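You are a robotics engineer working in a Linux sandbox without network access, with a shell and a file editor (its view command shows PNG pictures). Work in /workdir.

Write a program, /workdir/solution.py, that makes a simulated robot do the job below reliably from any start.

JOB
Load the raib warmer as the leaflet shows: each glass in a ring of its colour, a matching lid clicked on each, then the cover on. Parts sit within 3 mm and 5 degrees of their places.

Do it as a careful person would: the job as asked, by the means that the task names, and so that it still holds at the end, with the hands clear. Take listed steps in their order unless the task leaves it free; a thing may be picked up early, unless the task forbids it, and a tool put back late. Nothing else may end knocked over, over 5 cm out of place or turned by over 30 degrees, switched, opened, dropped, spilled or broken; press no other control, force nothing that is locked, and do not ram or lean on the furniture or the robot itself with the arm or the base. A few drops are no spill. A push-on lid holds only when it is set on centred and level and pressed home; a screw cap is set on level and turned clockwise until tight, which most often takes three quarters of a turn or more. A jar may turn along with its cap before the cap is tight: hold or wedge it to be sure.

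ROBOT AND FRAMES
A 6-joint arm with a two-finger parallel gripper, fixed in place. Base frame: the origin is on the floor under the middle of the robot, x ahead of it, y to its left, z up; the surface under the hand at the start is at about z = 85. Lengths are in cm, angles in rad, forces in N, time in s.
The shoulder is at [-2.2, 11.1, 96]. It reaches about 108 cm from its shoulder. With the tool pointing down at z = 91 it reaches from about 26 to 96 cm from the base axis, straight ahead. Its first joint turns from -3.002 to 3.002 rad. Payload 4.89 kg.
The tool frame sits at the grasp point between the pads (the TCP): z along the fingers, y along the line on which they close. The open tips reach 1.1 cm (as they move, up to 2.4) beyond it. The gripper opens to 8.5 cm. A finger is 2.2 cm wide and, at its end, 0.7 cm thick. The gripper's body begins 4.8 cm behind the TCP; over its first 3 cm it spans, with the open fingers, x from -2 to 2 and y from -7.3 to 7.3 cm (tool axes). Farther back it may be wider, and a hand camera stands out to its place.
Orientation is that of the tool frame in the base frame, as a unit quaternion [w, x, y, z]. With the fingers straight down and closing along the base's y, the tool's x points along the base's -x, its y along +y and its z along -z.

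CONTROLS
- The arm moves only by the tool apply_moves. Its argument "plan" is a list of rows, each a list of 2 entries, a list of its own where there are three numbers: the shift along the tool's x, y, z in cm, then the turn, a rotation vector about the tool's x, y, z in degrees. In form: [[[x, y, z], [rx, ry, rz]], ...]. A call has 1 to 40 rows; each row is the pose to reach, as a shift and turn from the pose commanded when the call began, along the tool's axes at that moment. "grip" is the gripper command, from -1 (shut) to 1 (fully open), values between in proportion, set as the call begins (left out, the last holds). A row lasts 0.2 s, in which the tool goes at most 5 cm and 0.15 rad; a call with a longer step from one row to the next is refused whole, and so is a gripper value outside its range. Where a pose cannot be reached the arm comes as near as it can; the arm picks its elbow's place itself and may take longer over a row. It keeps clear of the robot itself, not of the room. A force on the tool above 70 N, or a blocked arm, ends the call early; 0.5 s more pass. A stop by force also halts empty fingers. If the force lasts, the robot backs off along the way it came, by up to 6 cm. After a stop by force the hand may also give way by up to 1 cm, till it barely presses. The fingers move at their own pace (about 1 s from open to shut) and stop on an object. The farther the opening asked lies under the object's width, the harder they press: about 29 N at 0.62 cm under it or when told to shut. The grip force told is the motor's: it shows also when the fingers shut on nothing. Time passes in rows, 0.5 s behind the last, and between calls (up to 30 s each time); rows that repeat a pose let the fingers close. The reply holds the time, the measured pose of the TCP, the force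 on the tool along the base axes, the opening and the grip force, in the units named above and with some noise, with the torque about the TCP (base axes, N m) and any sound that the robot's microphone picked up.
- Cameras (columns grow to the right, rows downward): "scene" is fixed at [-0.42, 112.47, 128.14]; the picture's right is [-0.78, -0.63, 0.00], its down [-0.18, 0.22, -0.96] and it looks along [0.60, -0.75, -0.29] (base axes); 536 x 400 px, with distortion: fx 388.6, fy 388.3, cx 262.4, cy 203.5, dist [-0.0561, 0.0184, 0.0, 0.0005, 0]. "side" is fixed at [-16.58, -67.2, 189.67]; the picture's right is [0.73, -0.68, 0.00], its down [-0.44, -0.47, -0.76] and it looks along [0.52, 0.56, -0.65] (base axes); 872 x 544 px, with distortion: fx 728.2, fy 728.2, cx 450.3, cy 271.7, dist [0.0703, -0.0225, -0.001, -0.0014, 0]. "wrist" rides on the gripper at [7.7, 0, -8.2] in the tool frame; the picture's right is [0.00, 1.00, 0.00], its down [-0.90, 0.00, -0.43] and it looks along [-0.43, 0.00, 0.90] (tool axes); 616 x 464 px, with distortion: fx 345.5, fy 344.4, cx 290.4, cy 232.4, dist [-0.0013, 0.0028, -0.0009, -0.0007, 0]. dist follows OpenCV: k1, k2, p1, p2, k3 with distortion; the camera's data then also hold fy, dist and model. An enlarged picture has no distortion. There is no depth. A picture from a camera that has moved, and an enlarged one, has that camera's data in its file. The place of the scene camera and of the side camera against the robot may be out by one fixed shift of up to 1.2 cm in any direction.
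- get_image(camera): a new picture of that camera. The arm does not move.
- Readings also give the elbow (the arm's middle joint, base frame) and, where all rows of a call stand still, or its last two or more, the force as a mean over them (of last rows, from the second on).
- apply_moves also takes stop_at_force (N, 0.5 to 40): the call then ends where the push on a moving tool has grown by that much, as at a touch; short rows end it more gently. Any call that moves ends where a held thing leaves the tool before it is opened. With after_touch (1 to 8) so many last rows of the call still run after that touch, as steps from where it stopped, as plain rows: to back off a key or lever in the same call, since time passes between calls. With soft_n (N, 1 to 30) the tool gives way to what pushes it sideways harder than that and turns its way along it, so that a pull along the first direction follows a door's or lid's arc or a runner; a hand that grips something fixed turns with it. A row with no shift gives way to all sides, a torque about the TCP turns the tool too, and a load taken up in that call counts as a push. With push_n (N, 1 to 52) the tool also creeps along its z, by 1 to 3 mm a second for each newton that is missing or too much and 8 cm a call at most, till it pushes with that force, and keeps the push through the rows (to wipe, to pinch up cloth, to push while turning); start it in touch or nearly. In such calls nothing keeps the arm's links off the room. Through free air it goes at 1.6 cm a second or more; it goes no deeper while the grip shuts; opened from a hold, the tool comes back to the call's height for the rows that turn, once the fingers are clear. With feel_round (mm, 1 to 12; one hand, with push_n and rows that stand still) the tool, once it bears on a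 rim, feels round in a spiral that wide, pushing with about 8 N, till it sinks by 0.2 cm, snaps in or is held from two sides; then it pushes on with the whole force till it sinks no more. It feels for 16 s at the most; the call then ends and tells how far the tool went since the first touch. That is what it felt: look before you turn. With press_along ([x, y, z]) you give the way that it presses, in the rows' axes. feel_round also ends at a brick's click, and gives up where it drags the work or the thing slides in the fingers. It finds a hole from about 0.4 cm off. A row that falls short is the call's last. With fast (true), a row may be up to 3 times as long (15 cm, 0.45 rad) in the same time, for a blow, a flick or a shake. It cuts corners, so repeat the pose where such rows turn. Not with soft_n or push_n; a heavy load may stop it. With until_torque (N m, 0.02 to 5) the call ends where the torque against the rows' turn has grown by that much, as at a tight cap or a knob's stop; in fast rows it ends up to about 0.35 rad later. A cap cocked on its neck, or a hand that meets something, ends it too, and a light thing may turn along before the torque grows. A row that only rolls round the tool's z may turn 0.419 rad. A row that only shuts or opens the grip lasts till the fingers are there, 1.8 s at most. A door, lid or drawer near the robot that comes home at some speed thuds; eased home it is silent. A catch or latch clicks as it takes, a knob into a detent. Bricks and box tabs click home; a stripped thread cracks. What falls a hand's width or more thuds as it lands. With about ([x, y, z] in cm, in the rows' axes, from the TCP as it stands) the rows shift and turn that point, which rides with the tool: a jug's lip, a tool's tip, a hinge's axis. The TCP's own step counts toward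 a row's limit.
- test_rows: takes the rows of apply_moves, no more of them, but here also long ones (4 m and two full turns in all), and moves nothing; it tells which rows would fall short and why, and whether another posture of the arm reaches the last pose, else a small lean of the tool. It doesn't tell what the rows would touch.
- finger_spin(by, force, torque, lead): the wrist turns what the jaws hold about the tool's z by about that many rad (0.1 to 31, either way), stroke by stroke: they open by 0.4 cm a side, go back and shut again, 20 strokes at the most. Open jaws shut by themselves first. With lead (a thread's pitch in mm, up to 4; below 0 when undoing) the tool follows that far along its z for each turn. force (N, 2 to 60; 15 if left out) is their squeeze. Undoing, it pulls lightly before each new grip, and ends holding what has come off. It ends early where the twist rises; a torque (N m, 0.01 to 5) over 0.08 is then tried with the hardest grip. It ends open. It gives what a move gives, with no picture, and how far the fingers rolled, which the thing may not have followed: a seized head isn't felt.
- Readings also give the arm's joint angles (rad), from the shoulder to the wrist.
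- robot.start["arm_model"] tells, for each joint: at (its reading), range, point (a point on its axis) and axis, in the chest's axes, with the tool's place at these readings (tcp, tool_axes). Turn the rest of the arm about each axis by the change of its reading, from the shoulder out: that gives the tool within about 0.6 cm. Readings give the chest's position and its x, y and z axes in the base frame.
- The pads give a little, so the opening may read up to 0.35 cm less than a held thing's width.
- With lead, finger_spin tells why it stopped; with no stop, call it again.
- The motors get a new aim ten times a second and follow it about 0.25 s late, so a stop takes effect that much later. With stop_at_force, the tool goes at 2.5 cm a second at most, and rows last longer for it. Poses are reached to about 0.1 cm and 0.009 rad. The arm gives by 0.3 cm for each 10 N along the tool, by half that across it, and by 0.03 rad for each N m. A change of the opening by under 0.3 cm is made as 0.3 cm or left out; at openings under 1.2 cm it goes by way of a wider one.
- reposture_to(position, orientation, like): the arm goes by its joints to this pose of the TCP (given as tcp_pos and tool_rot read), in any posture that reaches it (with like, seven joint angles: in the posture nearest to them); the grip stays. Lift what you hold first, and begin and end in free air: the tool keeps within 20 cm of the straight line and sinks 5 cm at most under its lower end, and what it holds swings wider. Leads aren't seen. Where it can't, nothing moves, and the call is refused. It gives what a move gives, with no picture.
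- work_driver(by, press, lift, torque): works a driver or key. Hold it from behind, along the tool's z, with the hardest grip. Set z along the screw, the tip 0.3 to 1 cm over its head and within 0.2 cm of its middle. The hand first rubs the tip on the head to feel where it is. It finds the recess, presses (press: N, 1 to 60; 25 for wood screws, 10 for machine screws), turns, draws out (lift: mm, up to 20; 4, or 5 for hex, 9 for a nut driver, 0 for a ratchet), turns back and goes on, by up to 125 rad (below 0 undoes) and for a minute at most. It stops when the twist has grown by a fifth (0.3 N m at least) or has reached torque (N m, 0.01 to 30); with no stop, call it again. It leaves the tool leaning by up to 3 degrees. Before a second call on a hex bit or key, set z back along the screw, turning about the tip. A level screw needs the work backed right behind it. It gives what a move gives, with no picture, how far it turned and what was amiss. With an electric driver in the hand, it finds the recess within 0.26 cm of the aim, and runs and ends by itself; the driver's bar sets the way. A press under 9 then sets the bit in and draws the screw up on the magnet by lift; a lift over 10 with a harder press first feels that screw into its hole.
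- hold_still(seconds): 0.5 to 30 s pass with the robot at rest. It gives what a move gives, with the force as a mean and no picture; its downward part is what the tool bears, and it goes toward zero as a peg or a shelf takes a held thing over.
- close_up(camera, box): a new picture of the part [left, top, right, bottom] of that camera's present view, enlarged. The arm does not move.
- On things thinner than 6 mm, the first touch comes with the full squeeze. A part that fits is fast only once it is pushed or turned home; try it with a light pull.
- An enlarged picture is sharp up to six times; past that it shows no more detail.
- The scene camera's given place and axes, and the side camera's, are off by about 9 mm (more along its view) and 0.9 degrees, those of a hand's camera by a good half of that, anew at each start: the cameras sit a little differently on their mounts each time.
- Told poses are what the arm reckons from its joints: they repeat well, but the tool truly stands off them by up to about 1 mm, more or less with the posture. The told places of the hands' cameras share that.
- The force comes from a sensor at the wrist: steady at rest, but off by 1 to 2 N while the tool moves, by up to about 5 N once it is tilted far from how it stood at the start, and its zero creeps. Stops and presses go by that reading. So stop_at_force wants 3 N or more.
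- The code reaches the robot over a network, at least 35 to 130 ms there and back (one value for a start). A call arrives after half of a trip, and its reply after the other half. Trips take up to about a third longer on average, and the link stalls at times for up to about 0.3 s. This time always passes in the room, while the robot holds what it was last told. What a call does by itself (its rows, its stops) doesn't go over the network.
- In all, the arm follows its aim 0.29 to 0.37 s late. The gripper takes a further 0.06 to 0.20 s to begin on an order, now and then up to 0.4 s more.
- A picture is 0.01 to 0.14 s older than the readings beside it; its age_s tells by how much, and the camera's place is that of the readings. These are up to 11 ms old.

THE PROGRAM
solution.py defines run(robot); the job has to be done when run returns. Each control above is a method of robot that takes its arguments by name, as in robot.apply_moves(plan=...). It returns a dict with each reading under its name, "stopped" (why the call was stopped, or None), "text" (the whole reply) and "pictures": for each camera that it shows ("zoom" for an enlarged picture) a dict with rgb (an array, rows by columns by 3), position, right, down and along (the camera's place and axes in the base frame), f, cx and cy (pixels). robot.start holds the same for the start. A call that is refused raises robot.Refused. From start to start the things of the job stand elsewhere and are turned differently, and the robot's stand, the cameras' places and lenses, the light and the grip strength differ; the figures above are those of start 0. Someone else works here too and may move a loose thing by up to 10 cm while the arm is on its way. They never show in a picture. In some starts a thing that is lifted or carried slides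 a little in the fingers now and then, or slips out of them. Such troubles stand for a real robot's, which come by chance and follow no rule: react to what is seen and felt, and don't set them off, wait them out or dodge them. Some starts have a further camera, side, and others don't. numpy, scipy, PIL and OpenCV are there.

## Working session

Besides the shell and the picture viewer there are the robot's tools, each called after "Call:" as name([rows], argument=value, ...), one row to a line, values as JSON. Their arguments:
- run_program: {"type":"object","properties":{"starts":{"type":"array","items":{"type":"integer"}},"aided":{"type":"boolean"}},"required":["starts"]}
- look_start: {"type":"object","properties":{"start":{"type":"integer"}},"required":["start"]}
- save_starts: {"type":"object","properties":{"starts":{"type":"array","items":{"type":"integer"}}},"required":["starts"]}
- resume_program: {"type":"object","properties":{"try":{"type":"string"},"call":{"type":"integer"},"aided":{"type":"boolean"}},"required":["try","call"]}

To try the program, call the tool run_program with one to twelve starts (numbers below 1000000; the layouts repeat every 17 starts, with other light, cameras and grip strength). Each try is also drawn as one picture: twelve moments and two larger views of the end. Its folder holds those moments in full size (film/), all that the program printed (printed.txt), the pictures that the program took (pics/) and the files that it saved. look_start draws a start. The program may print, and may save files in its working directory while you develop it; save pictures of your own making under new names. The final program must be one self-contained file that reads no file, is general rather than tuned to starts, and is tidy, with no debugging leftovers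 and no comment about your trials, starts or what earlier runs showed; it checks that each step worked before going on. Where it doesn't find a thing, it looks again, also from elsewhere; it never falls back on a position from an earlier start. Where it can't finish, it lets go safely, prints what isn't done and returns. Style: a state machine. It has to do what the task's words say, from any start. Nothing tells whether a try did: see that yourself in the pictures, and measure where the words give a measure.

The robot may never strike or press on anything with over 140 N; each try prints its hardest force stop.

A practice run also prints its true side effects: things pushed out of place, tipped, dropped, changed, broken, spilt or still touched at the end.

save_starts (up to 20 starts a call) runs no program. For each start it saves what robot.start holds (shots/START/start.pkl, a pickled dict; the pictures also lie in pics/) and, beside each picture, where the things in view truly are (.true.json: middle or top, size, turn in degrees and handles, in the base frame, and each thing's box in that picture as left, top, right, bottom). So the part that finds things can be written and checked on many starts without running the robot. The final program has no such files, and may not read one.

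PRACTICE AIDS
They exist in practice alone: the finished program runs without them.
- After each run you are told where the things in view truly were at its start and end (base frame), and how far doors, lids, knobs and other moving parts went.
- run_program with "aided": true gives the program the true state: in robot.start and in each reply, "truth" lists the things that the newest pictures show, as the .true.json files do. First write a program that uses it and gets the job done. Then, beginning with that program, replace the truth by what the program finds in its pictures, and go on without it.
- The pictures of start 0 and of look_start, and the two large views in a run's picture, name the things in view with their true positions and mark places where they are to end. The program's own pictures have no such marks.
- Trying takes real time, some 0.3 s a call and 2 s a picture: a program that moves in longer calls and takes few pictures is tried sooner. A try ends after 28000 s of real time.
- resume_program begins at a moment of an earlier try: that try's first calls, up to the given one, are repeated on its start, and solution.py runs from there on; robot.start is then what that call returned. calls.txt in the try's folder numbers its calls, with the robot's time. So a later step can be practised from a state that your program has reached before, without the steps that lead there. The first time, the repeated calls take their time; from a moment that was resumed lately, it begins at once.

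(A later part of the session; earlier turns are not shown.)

```bash
cd /workdir && ls && cat build.sh && cat src/a_geometry.py src/b_hand.py src/c_vision.py
```

```text
ba0.py
base.py
build.sh
cal.pkl
cal2.pkl
dev.py
ds.py
mont.py
o1.txt
o2.txt
pics
rp.py
runs
shots
solution.py
src
start0
summ.py
summ2.py
t1.py
t10.py
t11.py
t12.py
t2.py
t3.py
t4.py
t5.py
t6.py
t7.py
t8.py
t9.py
vis0.py
x004.npy
x10.npy
#!/bin/bash
# build.sh final | dev ['extra python']
cat src/[a-g]_*.py > solution.py
if [ "$1" != final ]; then cat dev.py >> solution.py; echo "$2" >> solution.py; fi
python3 -c "import ast;ast.parse(open('solution.py').read())" && wc -l solution.py
"""Loads the raib warmer: the glasses into their rings, a lid clicked on each, then the cover.

Everything is found with the hand's camera, whose mount is first calibrated on the warmer's
rings. A state machine then fetches, sets and checks one part after another in the leaflet's
order. Lengths are in cm, angles in rad, forces in N.
"""
import copy
from dataclasses import dataclass, field, replace

import cv2
import numpy as np
from scipy.spatial.transform import Rotation

# The parts. Heights are counted from a part's foot.
SIZE = {'glass': (2.3, 6.2), 'lid': (2.5, 1.3), 'cover': (10.95, 10.1), 'warmer': (11.6, 4.6)}
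KNOB_RADIUS, DOME_HEIGHT = 1.7, 7.6
WARMER_FLOOR, WARMER_RIM = 3.2, 4.0
RING_PITCH, RING_RADIUS, RING_TOP = 6.92, 2.77, 4.5
LID_SEAT = 5.4
BOARD_THICKNESS = 1.2
ROUGH_COUNTER = 85.0

UP = np.array([0.0, 0.0, 1.0])
DOWN = np.diag([-1.0, 1.0, -1.0])


# ---------------------------------------------------------------- geometry

def unit(v):
    return v / max(np.linalg.norm(v), 1e-9)


def turn(vector):
    """The rotation matrix of a rotation vector."""
    return cv2.Rodrigues(np.asarray(vector, float))[0]


def heading(angle):
    return np.array([np.cos(angle), np.sin(angle), 0.0])


def bearing(v):
    return float(np.arctan2(v[1], v[0]))


def angle_between(a, b):
    return float(np.arccos(np.clip(unit(a) @ unit(b), -1, 1)))


def flat_distance(a, b):
    return float(np.hypot(a[0] - b[0], a[1] - b[1]))


def at_height(point, z):
    return np.array([point[0], point[1], z])


def frame_along(axis):
    """A right-handed frame whose third column is the axis."""
    x = unit(np.cross([0.0, 1.0, 0.0] if abs(axis[1]) < 0.9 else [1.0, 0.0, 0.0], axis))
    return np.column_stack([x, np.cross(axis, x), axis])


@dataclass
class Pose:
    position: np.ndarray
    axes: np.ndarray

    def apply(self, points):
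        return points @ self.axes.T + self.position

    def local(self, points):
        return (points - self.position) @ self.axes

    def __matmul__(self, other):
        return Pose(self.apply(other.position), self.axes @ other.axes)

    def inverse(self):
        return Pose(-self.position @ self.axes, self.axes.T)

    def shifted(self, by):
        return Pose(self.position + by, self.axes)

    @property
    def axis(self):
        return self.axes[:, 2]


@dataclass(eq=False)
class Thing:
    """A part. Its pose has the origin in the middle of its foot and z toward its top."""
    kind: str
    pose: Pose
    colour: str = ''
    views: list = field(default_factory=list)
    support: float = 0.0

    @property
    def name(self):
        return f'{self.colour} {self.kind}'.strip()

    @property
    def middle(self):
        return self.pose.apply(UP * SIZE[self.kind][1] / 2)

    @property
    def top(self):
        return self.pose.apply(UP * SIZE[self.kind][1])

    @property
    def tilt(self):
        return angle_between(self.pose.axis, UP)


# ---------------------------------------------------------------- the hand's shape

FULL_GAP = 8.5
CAMERA = np.array([7.7, 0.0, -8.2])


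def tip_reach(gap):
    """How far the fingertips reach beyond the TCP at this opening."""
    return float(np.interp(gap, [2.5, 4.71, 5.53, 6.84, 8.5], [2.38, 2.13, 2.0, 1.67, 1.07]))


def hand_boxes(gap):
    """Boxes in the tool frame that enclose the hand: the fingers' come first, the camera's last."""
    tip, inner = tip_reach(gap), gap / 2
    finger = [((-1.1, 1.1), (inner, inner + 0.8), (tip - 1.0, tip)),
              ((-1.1, 1.1), (inner, inner + 1.4), (tip - 3.8, tip - 1.0)),
              ((-1.5, 1.5), (inner, inner + 3.2), (tip - 5.8, tip - 3.8))]
    mirrored = [(x, (-y[1], -y[0]), z) for x, y, z in finger]
    width = max(inner + 3.2, 6.9)
    return finger + mirrored + [((-2.0, 2.0), (-width, width), (-9.8, tip - 5.8)),
                                ((-3.9, 3.9), (-4.3, 4.3), (-16.0, -6.6)),
                                ((-5.6, -3.9), (-1.8, 1.8), (-12.0, -7.6)),
                                ((3.9, 10.2), (-2.6, 2.6), (-12.5, -6.8))]


def box_points(box, spacing):
    """Points on the surface of a box."""
    lines = [np.linspace(low, high, max(2, int(np.ceil((high - low) / spacing)) + 1)) for low, high in box]
    grid = np.stack(np.meshgrid(*lines), -1).reshape(-1, 3)
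    return grid[np.any((grid == grid.min(0)) | (grid == grid.max(0)), axis=1)]


# ---------------------------------------------------------------- pictures

def sample(image, pixels, outside=np.nan):
    pixels = pixels.astype(np.float32)
    return cv2.remap(image, pixels[..., 0], pixels[..., 1], cv2.INTER_LINEAR,
                     borderMode=cv2.BORDER_CONSTANT, borderValue=(outside,) * 4)


class View:
    """A picture of the hand's camera with what the hand hides set to NaN."""

    def __init__(self, picture, mount, tool, gap):
        u, _, vt = np.linalg.svd(np.array([picture['right'], picture['down'], picture['along']], float).T)
        self.told = Pose(np.array(picture['position'], float), u @ vt)
        self.focal = np.array([picture['f'], picture.get('fy', picture['f'])], float)
        self.centre = np.array([picture['cx'], picture['cy']], float)
        self.distortion = np.array(picture.get('dist', np.zeros(5)), float)
        self.whole = cv2.GaussianBlur(np.asarray(picture['rgb'], np.float32), (0, 0), 0.7) + 8
        self.tool, self.gap = tool, gap
        self.set_mount(mount)

    def set_mount(self, mount):
        """Corrects the told place of the camera by a shift and a turn in its own axes."""
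        self.camera = self.told @ Pose(mount[:3], turn(mount[3:]))
        self.image = self.whole.copy()
        for box in hand_boxes(self.gap)[:7]:
            self.hide(self.tool.apply(box_points(box, 99)))

    def without(self, things):
        """This view with the things hidden too."""
        view = copy.copy(self)
        view.image = self.image.copy()
        for thing in things:
            view.hide(rim_points(thing))
        return view

    def hide(self, points):
        hull = cv2.convexHull(np.int32(self.project(points)))
        mask = np.zeros(self.image.shape[:2], np.uint8)
        cv2.fillConvexPoly(mask, hull, 1)
        self.image[cv2.dilate(mask, np.ones((5, 5), np.uint8)) > 0] = np.nan

    def project(self, points):
        q = self.camera.local(points)
        depth = np.maximum(q[..., 2], 0.5)
        x, y = q[..., 0] / depth, q[..., 1] / depth
        k1, k2, p1, p2, k3 = self.distortion
        r2 = np.minimum(x * x + y * y, 3)
        k = 1 + r2 * (k1 + r2 * (k2 + r2 * k3))
        return np.stack([x * k + 2 * p1 * x * y + p2 * (r2 + 2 * x * x),
                         y * k + p1 * (r2 + 2 * y * y) + 2 * p2 * x * y], -1) * self.focal + self.centre

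    def colours_at(self, points):
        """Log RGB at the given places."""
        return np.log(sample(self.image, self.project(np.atleast_2d(points))[None])[0])

    def shows(self, point):
        return bool(np.isfinite(self.colours_at(point)).all())

    def carried_to(self, point, z):
        """Where the line of sight through a point meets the level z."""
        sight = point - self.camera.position
        return self.camera.position + sight * (z - self.camera.position[2]) / sight[2]

    def from_above(self, z, cell, reach=45.0):
        """The picture laid out on the level z: its log RGB, and the place of each of them."""
        middle = self.carried_to(self.camera.apply(np.array([0.0, -0.15, 1.0])), z)
        steps = np.arange(-reach, reach, cell)
        x, y = np.meshgrid(middle[0] + steps, middle[1] + steps)
        places = np.dstack([x, y, np.full_like(x, z)])
        return np.log(sample(self.image, self.project(places))), places


# ---------------------------------------------------------------- outlines

def arc(eye, radius, height, side='all', step=0.4):
    """Points and tangents (n x 6) of a circle: all of it, or its side near to or far from the eye."""
    count = int(2 * np.pi * radius / step)
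    angles = (np.arange(count) + 0.5) * 2 * np.pi / count - np.pi
    near = np.cos(angles) * np.hypot(eye[0], eye[1]) > radius
    angles = bearing(eye) + {'all': angles, 'near': angles[near], 'far': angles[~near]}[side]
    cos, sin = np.cos(angles), np.sin(angles)
    return np.column_stack([radius * cos, radius * sin, height + 0 * cos, -sin, cos, 0 * cos])


def flanks(eye, radius, low, high, step=0.4):
    """Points and tangents of the two straight sides of a cylinder's silhouette."""
    distance = np.hypot(eye[0], eye[1])
    if distance <= radius:
        return np.zeros((0, 6))
    return np.array([[*at_height(radius * heading(bearing(eye) + side * np.arccos(radius / distance)), z), 0, 0, side]
                     for side in (-1, 1) for z in np.arange(low + step / 2, high, step)])


def drum(eye, radius, low, high):
    """The edges of a solid cylinder that the eye sees."""
    return [arc(eye, radius, high, 'all' if eye[2] > high else 'near'),
            arc(eye, radius, low, 'all' if eye[2] < low else 'near'), flanks(eye, radius, low, high)]


def ring_centre(index):
    """The foot of a ring in the warmer's frame: 0 to 5 go round from a green one, 6 is the middle."""
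    return (RING_PITCH if index < 6 else 0.0) * heading(index * np.pi / 3) + UP * WARMER_FLOOR


def ring_colour(index):
    return 'white' if index == 6 else ('green', 'pink')[index % 2]


def outline(kind, eye):
    """The edges of a part seen from the eye, in the part's frame, as rows of point, tangent and sense.

    The sense is +1 or -1 where the inside is known to be redder or greener than the outside, else 0.
    """
    if kind == 'warmer':
        rim = arc(eye, 11.55, WARMER_RIM, step=0.8)
        rows = [np.column_stack([rim, np.zeros(len(rim))])]
        for index in range(6):
            centre = at_height(ring_centre(index), 0)
            ring = np.vstack([arc(eye - centre, RING_RADIUS, RING_TOP, 'far'),
                              arc(eye - centre, RING_RADIUS, WARMER_FLOOR, 'near')])
            rows.append(np.column_stack([ring[:, :3] + centre, ring[:, 3:], np.full(len(ring), index % 2 * 2 - 1)]))
        return np.vstack(rows)
    if kind == 'lid':
        edges = drum(eye, 2.48, 0.0, 1.27)
    elif kind == 'cover':
        edges = [arc(eye, 1.63, 10.03, step=0.15), arc(eye, 10.95, 0.0, 'near', 0.8),
                 arc(eye, 10.95, 0.65, 'far', 0.8), arc(eye, 10.6, 0.65, 'near', 0.8), arc(eye, 10.6, 0.0, 'far', 0.8)]
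    elif angle_between(eye - UP * 6.2, UP) < 0.9:
        edges = [arc(eye, 1.92, 6.2, 'near', 0.25), arc(eye, 1.95, 5.7, 'far', 0.25), arc(eye, 2.12, 6.2),
                 arc(eye, 2.28, 0.0, 'near'), flanks(eye, 2.28, 0.0, 5.0)]
    else:
        edges = drum(eye, 2.28, 0.0, 5.0)[1:] + [flanks(eye, 2.05, 0.3, 5.3), arc(eye, 1.97, 5.7, 'near'),
                                                 arc(eye, 2.12, 6.2, 'all' if eye[2] > 6.2 else 'near')]
    edges = np.vstack(edges)
    return np.column_stack([edges, np.zeros(len(edges))])


def match_edges(view, kind, pose, reach):
    """Looks across the part's outline for edges in the picture, about reach cm to either side.

    Gives, for each point of the outline in view, the point, the shift of it that moves its image
    across the outline by one pixel (as a gradient), the pixels to the edge and the edge's strength.
    """
    rows = outline(kind, pose.local(view.camera.position))
    points = pose.apply(rows[:, :3])
    pixels = view.project(points)
    along = view.project(pose.apply(rows[:, :3] + 0.01 * rows[:, 3:6])) - pixels
    along /= np.linalg.norm(along, axis=1, keepdims=True) + 1e-9
    across = np.column_stack([-along[:, 1], along[:, 0]])
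    q = view.camera.local(points)
    scale = view.focal[0] / np.maximum(q[:, 2], 1.0)
    spread = max(reach * np.median(scale), 1.0)
    steps = np.arange(-np.ceil(2 * spread) - 1.5, np.ceil(2 * spread) + 1.6, 0.5)
    line = pixels[:, None] + steps[None, :, None] * across[:, None]
    profile = sum(sample(view.image, line + side * along[:, None]) for side in (-1.2, 0.0, 1.2)) / 3
    brightness = np.nan_to_num(profile, nan=100.0).mean((1, 2), keepdims=True)
    drop = (profile[:, :-4] - profile[:, 4:]) / brightness
    strength = np.where(rows[:, 6:] == 0, np.linalg.norm(drop, axis=2), rows[:, 6:] * (drop[..., 0] - drop[..., 1]))
    seen = np.isfinite(strength[:, strength.shape[1] // 2])
    strength = np.maximum(np.nan_to_num(strength, nan=9.0), 0)
    before, here, after = strength[:, :-2], strength[:, 1:-1], strength[:, 2:]
    offsets = steps[3:-3]
    peak = (here >= before) & (here > after) & (here < 9.0)
    merit = peak * here / (here + 0.2) * np.exp(-0.5 * (offsets / spread) ** 2)
    best = (np.arange(len(rows)), merit.argmax(1))
    bend = np.minimum(before[best] - 2 * here[best] + after[best], -1e-6)
    offset = offsets[best[1]] + 0.25 * np.clip((before[best] - after[best]) / bend, -1, 1)
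    depth_term = -(across * q[:, :2]).sum(1) / np.maximum(q[:, 2], 1.0)
    gradient = scale[:, None] * np.column_stack([across, depth_term]) @ view.camera.axes.T
    return points[seen], gradient[seen], offset[seen], (here[best] * peak[best])[seen]


def edge_support(view, kind, pose):
    """The share of the outline that lies on edges of the picture; NaN if too little is in view."""
    _, gradient, offset, strength = match_edges(view, kind, pose, 0.05)
    if len(offset) < (0.15 if kind == 'warmer' else 0.4) * len(outline(kind, pose.local(view.camera.position))):
        return np.nan
    tolerance = np.maximum(1.0, 0.07 * np.linalg.norm(gradient, axis=1))
    return float(np.mean((np.abs(offset) < tolerance) * np.clip((strength - 0.03) / 0.05, 0, 1)))


def freedoms(shifts=(), turns=()):
    """The ways in which a fit may move a part, each as long as it is likely to go."""
    return np.array([[*shift, 0, 0, 0] for shift in shifts] + [[0, 0, 0, *way] for way in turns], float)


def edge_equations(view, kind, pose, reach):
    """Weighted linear equations for the shift and the turn that bring the outline onto the edges."""
    points, gradient, offset, strength = match_edges(view, kind, pose, reach)
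    spread = np.maximum(0.6 * reach * np.linalg.norm(gradient, axis=1), 0.6)
    weight = np.sqrt(np.clip((strength - 0.02) / 0.1, 0, 1) / (1 + (offset / spread) ** 2)) / (3 * spread)
    return points, gradient * weight[:, None], offset * weight


def fit(thing, views, ways, reaches=(0.5, 0.4, 0.3, 0.2, 0.12, 0.08, 0.05, 0.05)):
    """The thing, moved in the given ways so that its outline lies on the edges in the views."""
    start, pivot = thing.pose, thing.middle
    amounts, pose = np.zeros(len(ways)), thing.pose
    for reach in reaches:
        rows, targets = [np.eye(len(ways))], [-amounts]
        for view in views:
            points, gradient, offset = edge_equations(view, thing.kind, pose, reach)
            arm = points - pivot - (amounts @ ways)[:3]
            rows.append(np.hstack([gradient, np.cross(arm, gradient)]) @ ways.T)
            targets.append(offset)
        amounts = amounts + np.linalg.lstsq(np.vstack(rows), np.concatenate(targets), rcond=None)[0]
        motion = amounts @ ways
        spin = turn(motion[3:])
        pose = Pose(pivot + motion[:3] + spin @ (start.position - pivot), spin @ start.axes)
    return replace(thing, pose=pose)


# ---------------------------------------------------------------- the warmer

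def spot_warmer(view, counter):
    """The warmer by the pattern of its green and pink rings, or None."""
    cell = 0.3
    colours, places = view.from_above(counter + BOARD_THICKNESS + RING_TOP, cell)
    red, green, blue = np.nan_to_num(colours).transpose(2, 0, 1)
    tints = [np.clip((np.minimum(green - red, green - blue) - 0.05) / 0.2, 0, 1),
             np.clip(np.minimum(red - green - 0.3, 4 * (blue - green + 0.05)) / 0.3, 0, 1)]
    radius = np.hypot(*np.meshgrid(np.arange(-12, 13) * cell, np.arange(-12, 13) * cell))
    wall, hole = np.abs(radius - 2.55) < 0.4, radius < 1.0
    rings = [np.clip(cv2.filter2D(tint, -1, wall / wall.sum() - 0.7 * hole / hole.sum()), 0, 0.5) for tint in tints]
    best, found = 1.6, None
    for yaw in np.radians(np.arange(0, 120, 3)):
        shifts = [np.round(-RING_PITCH * heading(yaw + index * np.pi / 3) / cell).astype(int) for index in range(6)]
        votes = sum(np.roll(rings[index % 2], (dy, dx), (0, 1)) for index, (dx, dy, _) in enumerate(shifts))
        if votes.max() > best:
            best = votes.max()
            found = Thing('warmer', Pose(places.reshape(-1, 3)[votes.argmax()] - UP * RING_TOP, turn(UP * yaw)))
    return found


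def calibrate(views, sightings):
    """The camera's mount and the warmer that explain the rings in all views at once."""
    mount, pose = np.zeros(6), sightings[0].pose
    spread = np.array([1.0] * 3 + [0.02] * 3 + [99.0, 99.0, 0.5, 9.0])
    tops = np.array([at_height(ring_centre(index), RING_TOP) for index in range(6)])
    spotted = [view.project(seen.pose.apply(tops)) for view, seen in zip(views, sightings)]
    level = pose.position[2]
    for reach in (None, None, None, 0.4, 0.3, 0.2, 0.15, 0.1, 0.08, 0.05, 0.05, 0.05):
        rows, targets = [np.diag(1 / spread)], [-np.r_[mount, 0, 0, pose.position[2] - level, 0] / spread]
        for view, pixels in zip(views, spotted):
            if reach is None:
                points = pose.apply(tops)
                miss = min((np.roll(pixels, by, 0) - view.project(points) for by in (0, 2, 4)), key=np.linalg.norm)
                slopes = np.stack([view.project(points + 0.01 * way) - view.project(points) for way in np.eye(3)], -1)
                points, gradient, offset = points.repeat(2, 0), slopes.reshape(-1, 3) / 0.03, miss.ravel() / 3
            else:
                points, gradient, offset = edge_equations(view, 'warmer', pose, reach)
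            rows.append(np.hstack([-gradient @ view.told.axes,
                                   -np.cross(points - view.camera.position, gradient) @ view.told.axes,
                                   gradient, np.cross(points - pose.position, gradient)[:, 2:]]))
            targets.append(offset)
        step = np.linalg.lstsq(np.vstack(rows), np.concatenate(targets), rcond=None)[0]
        mount, pose = mount + step[:6], Pose(pose.position + step[6:9], turn(UP * step[9]) @ pose.axes)
        for view in views:
            view.set_mount(mount)
    support = np.nanmean([edge_support(view, 'warmer', pose) for view in views])
    return mount, Thing('warmer', pose, support=support)
```

```bash
cd /workdir && cat src/d_find.py src/e_arm.py
```

```text
# ---------------------------------------------------------------- the counter and the board

def tints(colours):
    """Log RGB as redness, blueness and brightness."""
    red, green, blue = np.moveaxis(colours, -1, 0)
    return red - green, blue - green, green


def counter_colour(views):
    """The log RGB of the grey counter, against which all colours are told."""
    colours = np.log(np.vstack([view.image[::4, ::4].reshape(-1, 3) for view in views]))
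    red, blue, bright = tints(colours)
    return np.median(colours[(np.abs(red - 0.1) < 0.14) & (np.abs(blue + 0.13) < 0.13) & (bright > 4.6)], axis=0)


def best_run(values):
    """The sum, first index and end of the stretch of the values with the greatest sum."""
    sums = np.r_[0, np.cumsum(values - 0.01)]
    gains = sums - np.minimum.accumulate(sums)
    end = int(gains.argmax())
    return gains[end], int(sums[:end + 1].argmin()), end


class Ground:
    """A map of where the pictures showed bare counter, the wooden board, or something else."""
    CELL = 0.5

    def __init__(self, warmer, white):
        self.white = white
        self.counter = warmer.pose.position[2] - BOARD_THICKNESS
        self.centre = at_height(warmer.pose.position, self.counter)
        steps = np.arange(-75, 75, self.CELL)
        x, y = np.meshgrid(steps, steps)
        self.places = np.dstack([x, y, 0 * x]) + self.centre
        self.seen, self.wood, self.bare = (np.zeros(x.shape) for _ in range(3))
        self.board, self.board_half = None, None

    def add(self, view):
        sight = self.places - view.camera.position
        steep = np.hypot(sight[..., 0], sight[..., 1]) < -1.2 * sight[..., 2]
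        red, blue, bright = tints(np.log(sample(view.image, view.project(self.places))) - self.white)
        self.seen += steep & np.isfinite(red)
        self.bare += steep & (np.hypot(red, blue) < 0.09) & (np.abs(bright + 0.15) < 0.45)
        red, blue, bright = tints(np.log(sample(view.image, view.project(self.places + UP * BOARD_THICKNESS))) - self.white)
        self.wood += steep & (np.abs(red - 0.24) < 0.13) & (np.abs(blue + 0.35) < 0.15) & (bright > -1.1)

    def fit_board(self):
        """Fits the rectangle of the board; its x axis runs along it, its y axis away from the robot."""
        offsets = self.places - self.centre
        under_warmer = np.hypot(offsets[..., 0], offsets[..., 1]) < SIZE['warmer'][0] + 1
        used = (self.wood + self.bare > 0) & ~under_warmer
        points, votes = offsets[used], np.where(self.wood[used] >= self.bare[used], 1.0, -0.5)

        def stretch(direction, chosen):
            bins = np.round((points[chosen] @ direction + 110) / 0.25).astype(int)
            total, first, end = best_run(np.bincount(bins, votes[chosen], 880))
            return total, (first - 0.5) * 0.25 - 110, (end - 0.5) * 0.25 - 110

        def strip(yaw):
            across = heading(yaw + np.pi / 2)
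            return stretch(across, np.abs(points @ across) < 24)

        yaw = max(np.radians(np.arange(0, 180, 3)), key=lambda angle: strip(angle)[0])
        yaw = max(yaw + np.radians(np.arange(-3, 3, 0.2)), key=lambda angle: strip(angle)[0])
        yaw += np.pi * (heading(yaw + np.pi / 2) @ self.centre < 0)
        _, right, left = strip(yaw)
        sideways = points @ heading(yaw + np.pi / 2)
        _, back, front = stretch(heading(yaw), (sideways > right) & (sideways < left))
        self.board = Pose(self.centre, turn(UP * yaw)) @ Pose(np.array([back + front, right + left, 0]) / 2, np.eye(3))
        self.board_half = np.array([front - back, left - right]) / 2

    def off_board(self, points):
        """How far points lie outside the board's rectangle; below zero on it."""
        return (np.abs(self.board.local(points)[..., :2]) - self.board_half).max(-1)

    def level(self, point):
        return self.counter + (BOARD_THICKNESS if self.off_board(point) < 0 else 0.0)


# ---------------------------------------------------------------- finding the parts

# Log RGB of a part's top against the counter.
PAINT = {('glass', 'white'): (0.42, 0.42, 0.40), ('glass', 'pink'): (0.43, 0.12, 0.23),
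         ('glass', 'green'): (0.18, 0.31, -0.02), ('lid', 'white'): (0.40, 0.41, 0.43),
         ('lid', 'pink'): (0.33, -0.5, -0.1), ('lid', 'green'): (-0.7, -0.05, -0.56),
         ('cover', ''): (-0.45, -0.3, -0.18)}
SIDEWAYS = np.eye(3)[:2]


def face_points(thing):
    """Points of the part at which its colour shows."""
    radius, height = {'glass': (1.0, 5.7), 'lid': (1.5, 1.3), 'cover': (0.9, 10.1)}[thing.kind]
    if thing.kind == 'glass' and thing.tilt > 1.0:
        return thing.pose.apply(np.outer(np.linspace(1.5, 4.5, 9), UP))
    return thing.pose.apply(np.array([at_height(radius * heading(angle), height) for angle in np.arange(9) * 0.7]))


def paint_misfits(colour, white):
    """How unlike each paint a colour is, allowing for shade, sheen and an overexposed picture."""
    gain, sheen = (v.reshape(-1, 1) for v in np.meshgrid(np.arange(-0.9, 0.35, 0.05), np.arange(0, 0.5, 0.06)))
    misfits = {}
    for key, paint in PAINT.items():
        shown = np.minimum(white + gain + np.log((1 - sheen) * np.exp(paint) + sheen * 1.3), np.log(263))
        misfits[key] = np.min(np.linalg.norm(shown - colour, axis=1) + 0.06 * np.abs(gain[:, 0]) + 0.08 * sheen[:, 0])
    return misfits


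def paint_of(thing, views, white):
    """The colour's name that suits the thing best in these views, and its misfit."""
    colours = [view.colours_at(face_points(thing)) for view in views]
    misfits = [paint_misfits(np.nanmedian(c, axis=0), white) for c in colours if np.isfinite(c[:, 0]).sum() > 3]
    if not misfits:
        return '', np.inf
    means = {colour: np.median([m[kind, colour] for m in misfits]) for kind, colour in PAINT if kind == thing.kind}
    return min(means.items(), key=lambda item: item[1])


def blobs(view, ground):
    """Places, on a level just over the counter, of even patches that stand out all round."""
    cell = 0.25
    colours, places = view.from_above(ground.counter + 4, cell, 36)
    red, blue, bright = tints(colours)
    image = np.dstack([red, blue, 0.6 * bright])
    hidden = np.isnan(red)
    filled = np.nan_to_num(image)
    disc = cv2.getStructuringElement(cv2.MORPH_ELLIPSE, (9, 9)).astype(np.float32)
    smooth = cv2.GaussianBlur(filled, (0, 0), 0.8)
    mean = cv2.filter2D(smooth, -1, disc / disc.sum())
    unevenness = np.sqrt(np.abs(cv2.filter2D(smooth ** 2, -1, disc / disc.sum()) - mean ** 2).sum(2))
    smooth[hidden] = np.nan
    shifts = [np.round(3.2 * heading(angle) / cell).astype(int) for angle in np.arange(12) * np.pi / 6]
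    contrasts = np.sort([np.linalg.norm(np.roll(smooth, shift[:2], (0, 1)) - mean, axis=2) for shift in shifts], axis=0)
    score = np.nan_to_num(contrasts[2] + 0 * contrasts[6]) / (unevenness + 0.04)
    score[cv2.dilate(np.uint8(hidden), np.uint8(disc)) > 0] = 0
    peaks = (score > 1.0) & (score == cv2.dilate(score, np.ones((13, 13), np.uint8)))
    return list(zip(score[peaks], places[peaks], np.array([np.median(colours[r - 2:r + 3, c - 2:c + 3], axis=(0, 1))
                                                           for r, c in np.argwhere(peaks)])))


def ways_of(thing):
    """How a fit may move a part that rests somewhere."""
    shifts = [*SIDEWAYS * 3.0, UP * 0.7]
    if thing.kind == 'lid':
        return freedoms(shifts, SIDEWAYS * 0.3)
    if thing.kind == 'glass' and thing.tilt > 1.0:
        return freedoms(shifts, [UP * 0.5, unit(np.cross(UP, thing.pose.axis)) * 0.05])
    return freedoms(shifts, SIDEWAYS * 0.02)


def best_fit(thing, views, ways, tries):
    """The best of the fits that begin at the thing, shifted and turned by each of the tries."""
    fits = []
    for motion in [np.zeros(6), *tries, *-tries]:
        spin = turn(motion[3:])
        start = Pose(thing.middle + motion[:3] + spin @ (thing.pose.position - thing.middle), spin @ thing.pose.axes)
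        fitted = fit(replace(thing, pose=start), views, ways, (0.3, 0.2, 0.15, 0.1, 0.07, 0.05, 0.05))
        supports = [edge_support(view, thing.kind, fitted.pose) for view in views]
        fits.append(replace(fitted, support=float(np.nanmean(supports)) if np.isfinite(supports).any() else 0.0))
        if fits[-1].support > 0.85:
            break
    return max(fits, key=lambda fitted: fitted.support)


def refine(thing, views, ground):
    """The part's pose from these views; a part that stands flat on the ground is put exactly so."""
    if thing.kind == 'lid':
        tries = freedoms([UP * 0.4], SIDEWAYS * 0.3)
    elif thing.kind == 'glass' and thing.tilt > 1.0:
        tries = freedoms([thing.pose.axis * 0.5, UP * 0.4], [UP * 0.15])
    else:
        tries = freedoms(SIDEWAYS * 0.25)
    thing = best_fit(thing, views, ways_of(thing), tries)
    flat = Pose(at_height(thing.middle, ground.level(thing.middle)), np.eye(3))
    if thing.tilt < 0.15 and abs(thing.pose.position[2] - flat.position[2]) < 0.4:
        standing = best_fit(replace(thing, pose=flat), views, freedoms(SIDEWAYS), freedoms(SIDEWAYS * 0.2))
        if standing.support > thing.support - 0.12:
            return standing
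    return thing


def guesses(view, place, kinds, ground):
    """The parts that a blob may be."""
    for kind in kinds:
        face = {'glass': 5.9, 'lid': 1.0, 'cover': 10.0}[kind]
        level = ground.level(view.carried_to(place, ground.counter + face + 0.6))
        yield Thing(kind, Pose(view.carried_to(place, level + face) - UP * face, np.eye(3)))
    if 'glass' in kinds:
        middle = view.carried_to(place, ground.level(place) + SIZE['glass'][0])
        for angle in np.arange(8) * np.pi / 4:
            yield Thing('glass', Pose(middle - 3.0 * heading(angle), frame_along(heading(angle))))


def judge(thing, views, ground):
    """The thing with its colour, the views that show it and how well they do."""
    rated = [(edge_support(view, thing.kind, thing.pose), view) for view in views]
    rated = sorted((pair for pair in rated if np.isfinite(pair[0])), key=lambda pair: -pair[0])
    if not rated:
        return replace(thing, views=[], support=0.0)
    showing = [view for support, view in rated if support > 0.7 * rated[0][0]][:4]
    colour, misfit = paint_of(thing, showing, ground.white)
    support = np.mean([support for support, _ in rated[:3]]) - 3 * max(misfit - 0.08, 0)
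    return replace(thing, colour=colour, views=showing, support=float(support))


def nearest_views(views, point, count=4):
    return sorted((view for view in views if view.shows(point)),
                  key=lambda view: np.linalg.norm(view.camera.position - point))[:count]


def find_things(views, ground, wanted=lambda point: True):
    """All glasses, lids and covers that the views show, the best supported first."""
    found, tried = [], []
    spots = [(score, place, colour, view) for view in views for score, place, colour in blobs(view, ground)]
    for _, place, colour, view in sorted(spots, key=lambda spot: -spot[0]):
        kinds = sorted({kind for (kind, _), misfit in paint_misfits(colour, ground.white).items() if misfit < 0.16})
        explained = any(flat_distance(view.carried_to(place, point[2]), point) < 2.0
                        for thing in found if thing.support > 0.7 for point in (thing.top, thing.middle))
        if explained or not wanted(place):
            continue
        rough = [judge(fit(guess, [view], ways_of(guess), (0.5, 0.4, 0.25, 0.12)), [view], ground)
                 for guess in guesses(view, place, kinds, ground)]
        for guess in sorted(rough, key=lambda thing: -thing.support)[:3]:
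            if guess.support > 0.35:
                near = nearest_views(views, guess.middle)
                thing = judge(fit(guess, near, ways_of(guess)), near, ground)
                found.append(judge(refine(thing, thing.views, ground), near, ground) if thing.support > 0.35 else thing)
    kept = []
    for thing in sorted(found, key=lambda thing: -thing.support):
        if thing.support > 0.4 and all(np.linalg.norm(thing.top - other.top) > 3.0 and
                                       np.linalg.norm(thing.middle - other.middle) > 3.0 for other in kept):
            kept.append(thing)
    return kept


# ---------------------------------------------------------------- the arm

UPPER_ARM, FOREARM, SIDE_OFFSET, WRIST_LINK, TOOL_LENGTH = 42.5, 39.2, 13.3, 10.0, 24.2
LONGEST_REACH, ROLL_LIMIT = 80.6, 2.98


class Trouble(Exception):
    """A step did not go as it should."""


class Arm:
    """Moves the tool, and knows which poses the arm reaches with its elbow up."""

    def __init__(self, robot):
        self.robot = robot
        self.shoulder = np.array(robot.start['chest position'], float) + robot.start['arm_model']['point'][0]
        self.take(robot.start)

    def take(self, reply):
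        w, x, y, z = reply['tool_rot']
        self.pose = Pose(np.array(reply['tcp_pos'], float), Rotation.from_quat([x, y, z, w]).as_matrix())
        self.gap = reply['finger_gap']
        self.reply = reply

    def posture(self, pose):
        """First joint, distance and height of the forearm's end, and the wrist's pitch, swing and roll."""
        wrist = pose.position - TOOL_LENGTH * pose.axis - self.shoulder
        swivel = bearing(wrist) - np.arcsin(min(SIDE_OFFSET / np.hypot(wrist[0], wrist[1]), 1.0))
        ahead, left = heading(swivel), heading(swivel + np.pi / 2)
        link = unit(np.cross(pose.axis, left))
        end = wrist - WRIST_LINK * link
        roll = np.arctan2(pose.axes[:, 0] @ np.cross(link, pose.axis), -pose.axes[:, 0] @ link)
        return np.array([swivel, end @ ahead, end[2], np.arctan2(link[2], link @ ahead),
                         angle_between(pose.axis, left), roll])

    def pose_of(self, posture):
        swivel, distance, height, pitch, swing, roll = posture
        ahead, left = heading(swivel), heading(swivel + np.pi / 2)
        link = np.cos(pitch) * ahead + np.sin(pitch) * UP
        axis = np.cos(swing) * left + np.sin(swing) * np.cross(left, link)
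        x = np.sin(roll) * np.cross(link, axis) - np.cos(roll) * link
        wrist = self.shoulder + distance * ahead + height * UP + SIDE_OFFSET * left + WRIST_LINK * link
        return Pose(wrist + TOOL_LENGTH * axis, np.column_stack([x, np.cross(axis, x), axis]))

    def reaches(self, pose):
        _, distance, height, _, swing, roll = self.posture(pose)
        return (distance > 20 and np.hypot(distance, height) < LONGEST_REACH and abs(roll) < ROLL_LIMIT
                and abs(swing - np.pi / 2) < 1.0)

    def drawn_in(self, pose):
        """The pose, drawn toward the robot as far as the arm's length asks."""
        swivel, distance, height = self.posture(pose)[:3]
        return pose.shifted(-max(distance - np.sqrt((LONGEST_REACH + 0.3) ** 2 - height ** 2), 0) * heading(swivel))

    def links(self, pose):
        """Centres of balls, 4.5 cm in radius, that fill the wrist and the forearm."""
        swivel, distance, height, pitch = self.posture(pose)[:4]
        ahead, left = heading(swivel), heading(swivel + np.pi / 2)
        link = np.cos(pitch) * ahead + np.sin(pitch) * UP
        span = np.hypot(distance, height)
        rise = np.arctan2(height, distance) + np.arccos(
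            np.clip((span ** 2 + UPPER_ARM ** 2 - FOREARM ** 2) / (2 * span * UPPER_ARM), -1, 1))
        elbow = self.shoulder + UPPER_ARM * (np.cos(rise) * ahead + np.sin(rise) * UP)
        end = self.shoulder + distance * ahead + height * UP
        corner = end + SIDE_OFFSET * left
        return np.vstack([np.linspace(elbow, end, 10), np.linspace(end - 3 * left, corner, 5),
                          np.linspace(corner - 3 * link, corner + WRIST_LINK * link, 4),
                          np.linspace(corner + WRIST_LINK * link, pose.position - 16 * pose.axis, 3)])

    def follow(self, poses, **options):
        """Goes through the poses, with the rows cut to length. True if nothing stopped the tool."""
        path = [self.pose]
        for pose in poses:
            step = path[-1].inverse() @ pose
            spin = Rotation.from_matrix(step.axes).as_rotvec()
            count = int(max(np.linalg.norm(step.position) / 4.2, np.linalg.norm(spin) / 0.13)) + 1
            path += [path[-1] @ Pose(step.position * share, turn(spin * share))
                     for share in np.arange(1, count + 1) / count]
        for first in range(1, len(path), 22):
            steps = [self.pose.inverse() @ pose for pose in path[first:first + 22]]
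            plan = [[step.position.tolist(), Rotation.from_matrix(step.axes).as_rotvec(degrees=True).tolist()]
                    for step in steps]
            self.take(self.robot.apply_moves(plan=plan, **options))
            if self.reply['stopped']:
                return False
        return True

    def move(self, *poses):
        """Goes through free air, and comes to rest."""
        if not self.follow([*poses, poses[-1]]):
            raise Trouble(f"the arm was stopped ({self.reply['stopped']})")

    def rise(self, by):
        self.move(self.drawn_in(self.pose.shifted(UP * by)))

    def feel_down(self, pose, force, gently):
        """Lowers the tool to the pose, the last cm of the way gently. True if it met something."""
        gently = min(gently, self.pose.position[2] - pose.position[2])
        heights = np.linspace(gently, 0, int(np.clip(gently / 0.15, 1, 17)) + 1)
        return not self.follow([pose.shifted(UP * height) for height in heights], stop_at_force=force)

    def travel(self, goal, level, shape):
        """Goes up, across and down to the goal; on the way across, the shape's points stay over the level."""
        first, last = self.posture(self.pose), self.posture(goal)
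        count = int(max(np.linalg.norm(goal.position - self.pose.position) / 3.5, np.abs(last - first)[3:].sum() / 0.11))
        path = []
        for share in np.linspace(0, 1, count + 2):
            pose = self.pose_of(first + share * (last - first))
            path.append(self.drawn_in(pose.shifted(UP * max(level - pose.apply(shape)[:, 2].min(), 0))))
        self.move(*path, goal)

    def set_gap(self, gap):
        self.take(self.robot.apply_moves(plan=[[[0, 0, 0], [0, 0, 0]]], grip=min(2 * gap / FULL_GAP - 1, 1.0)))

    def heard(self, *sounds):
        return any(line.startswith('heard') and sound in line
                   for line in self.reply['text'].split('\n') for sound in sounds)
```

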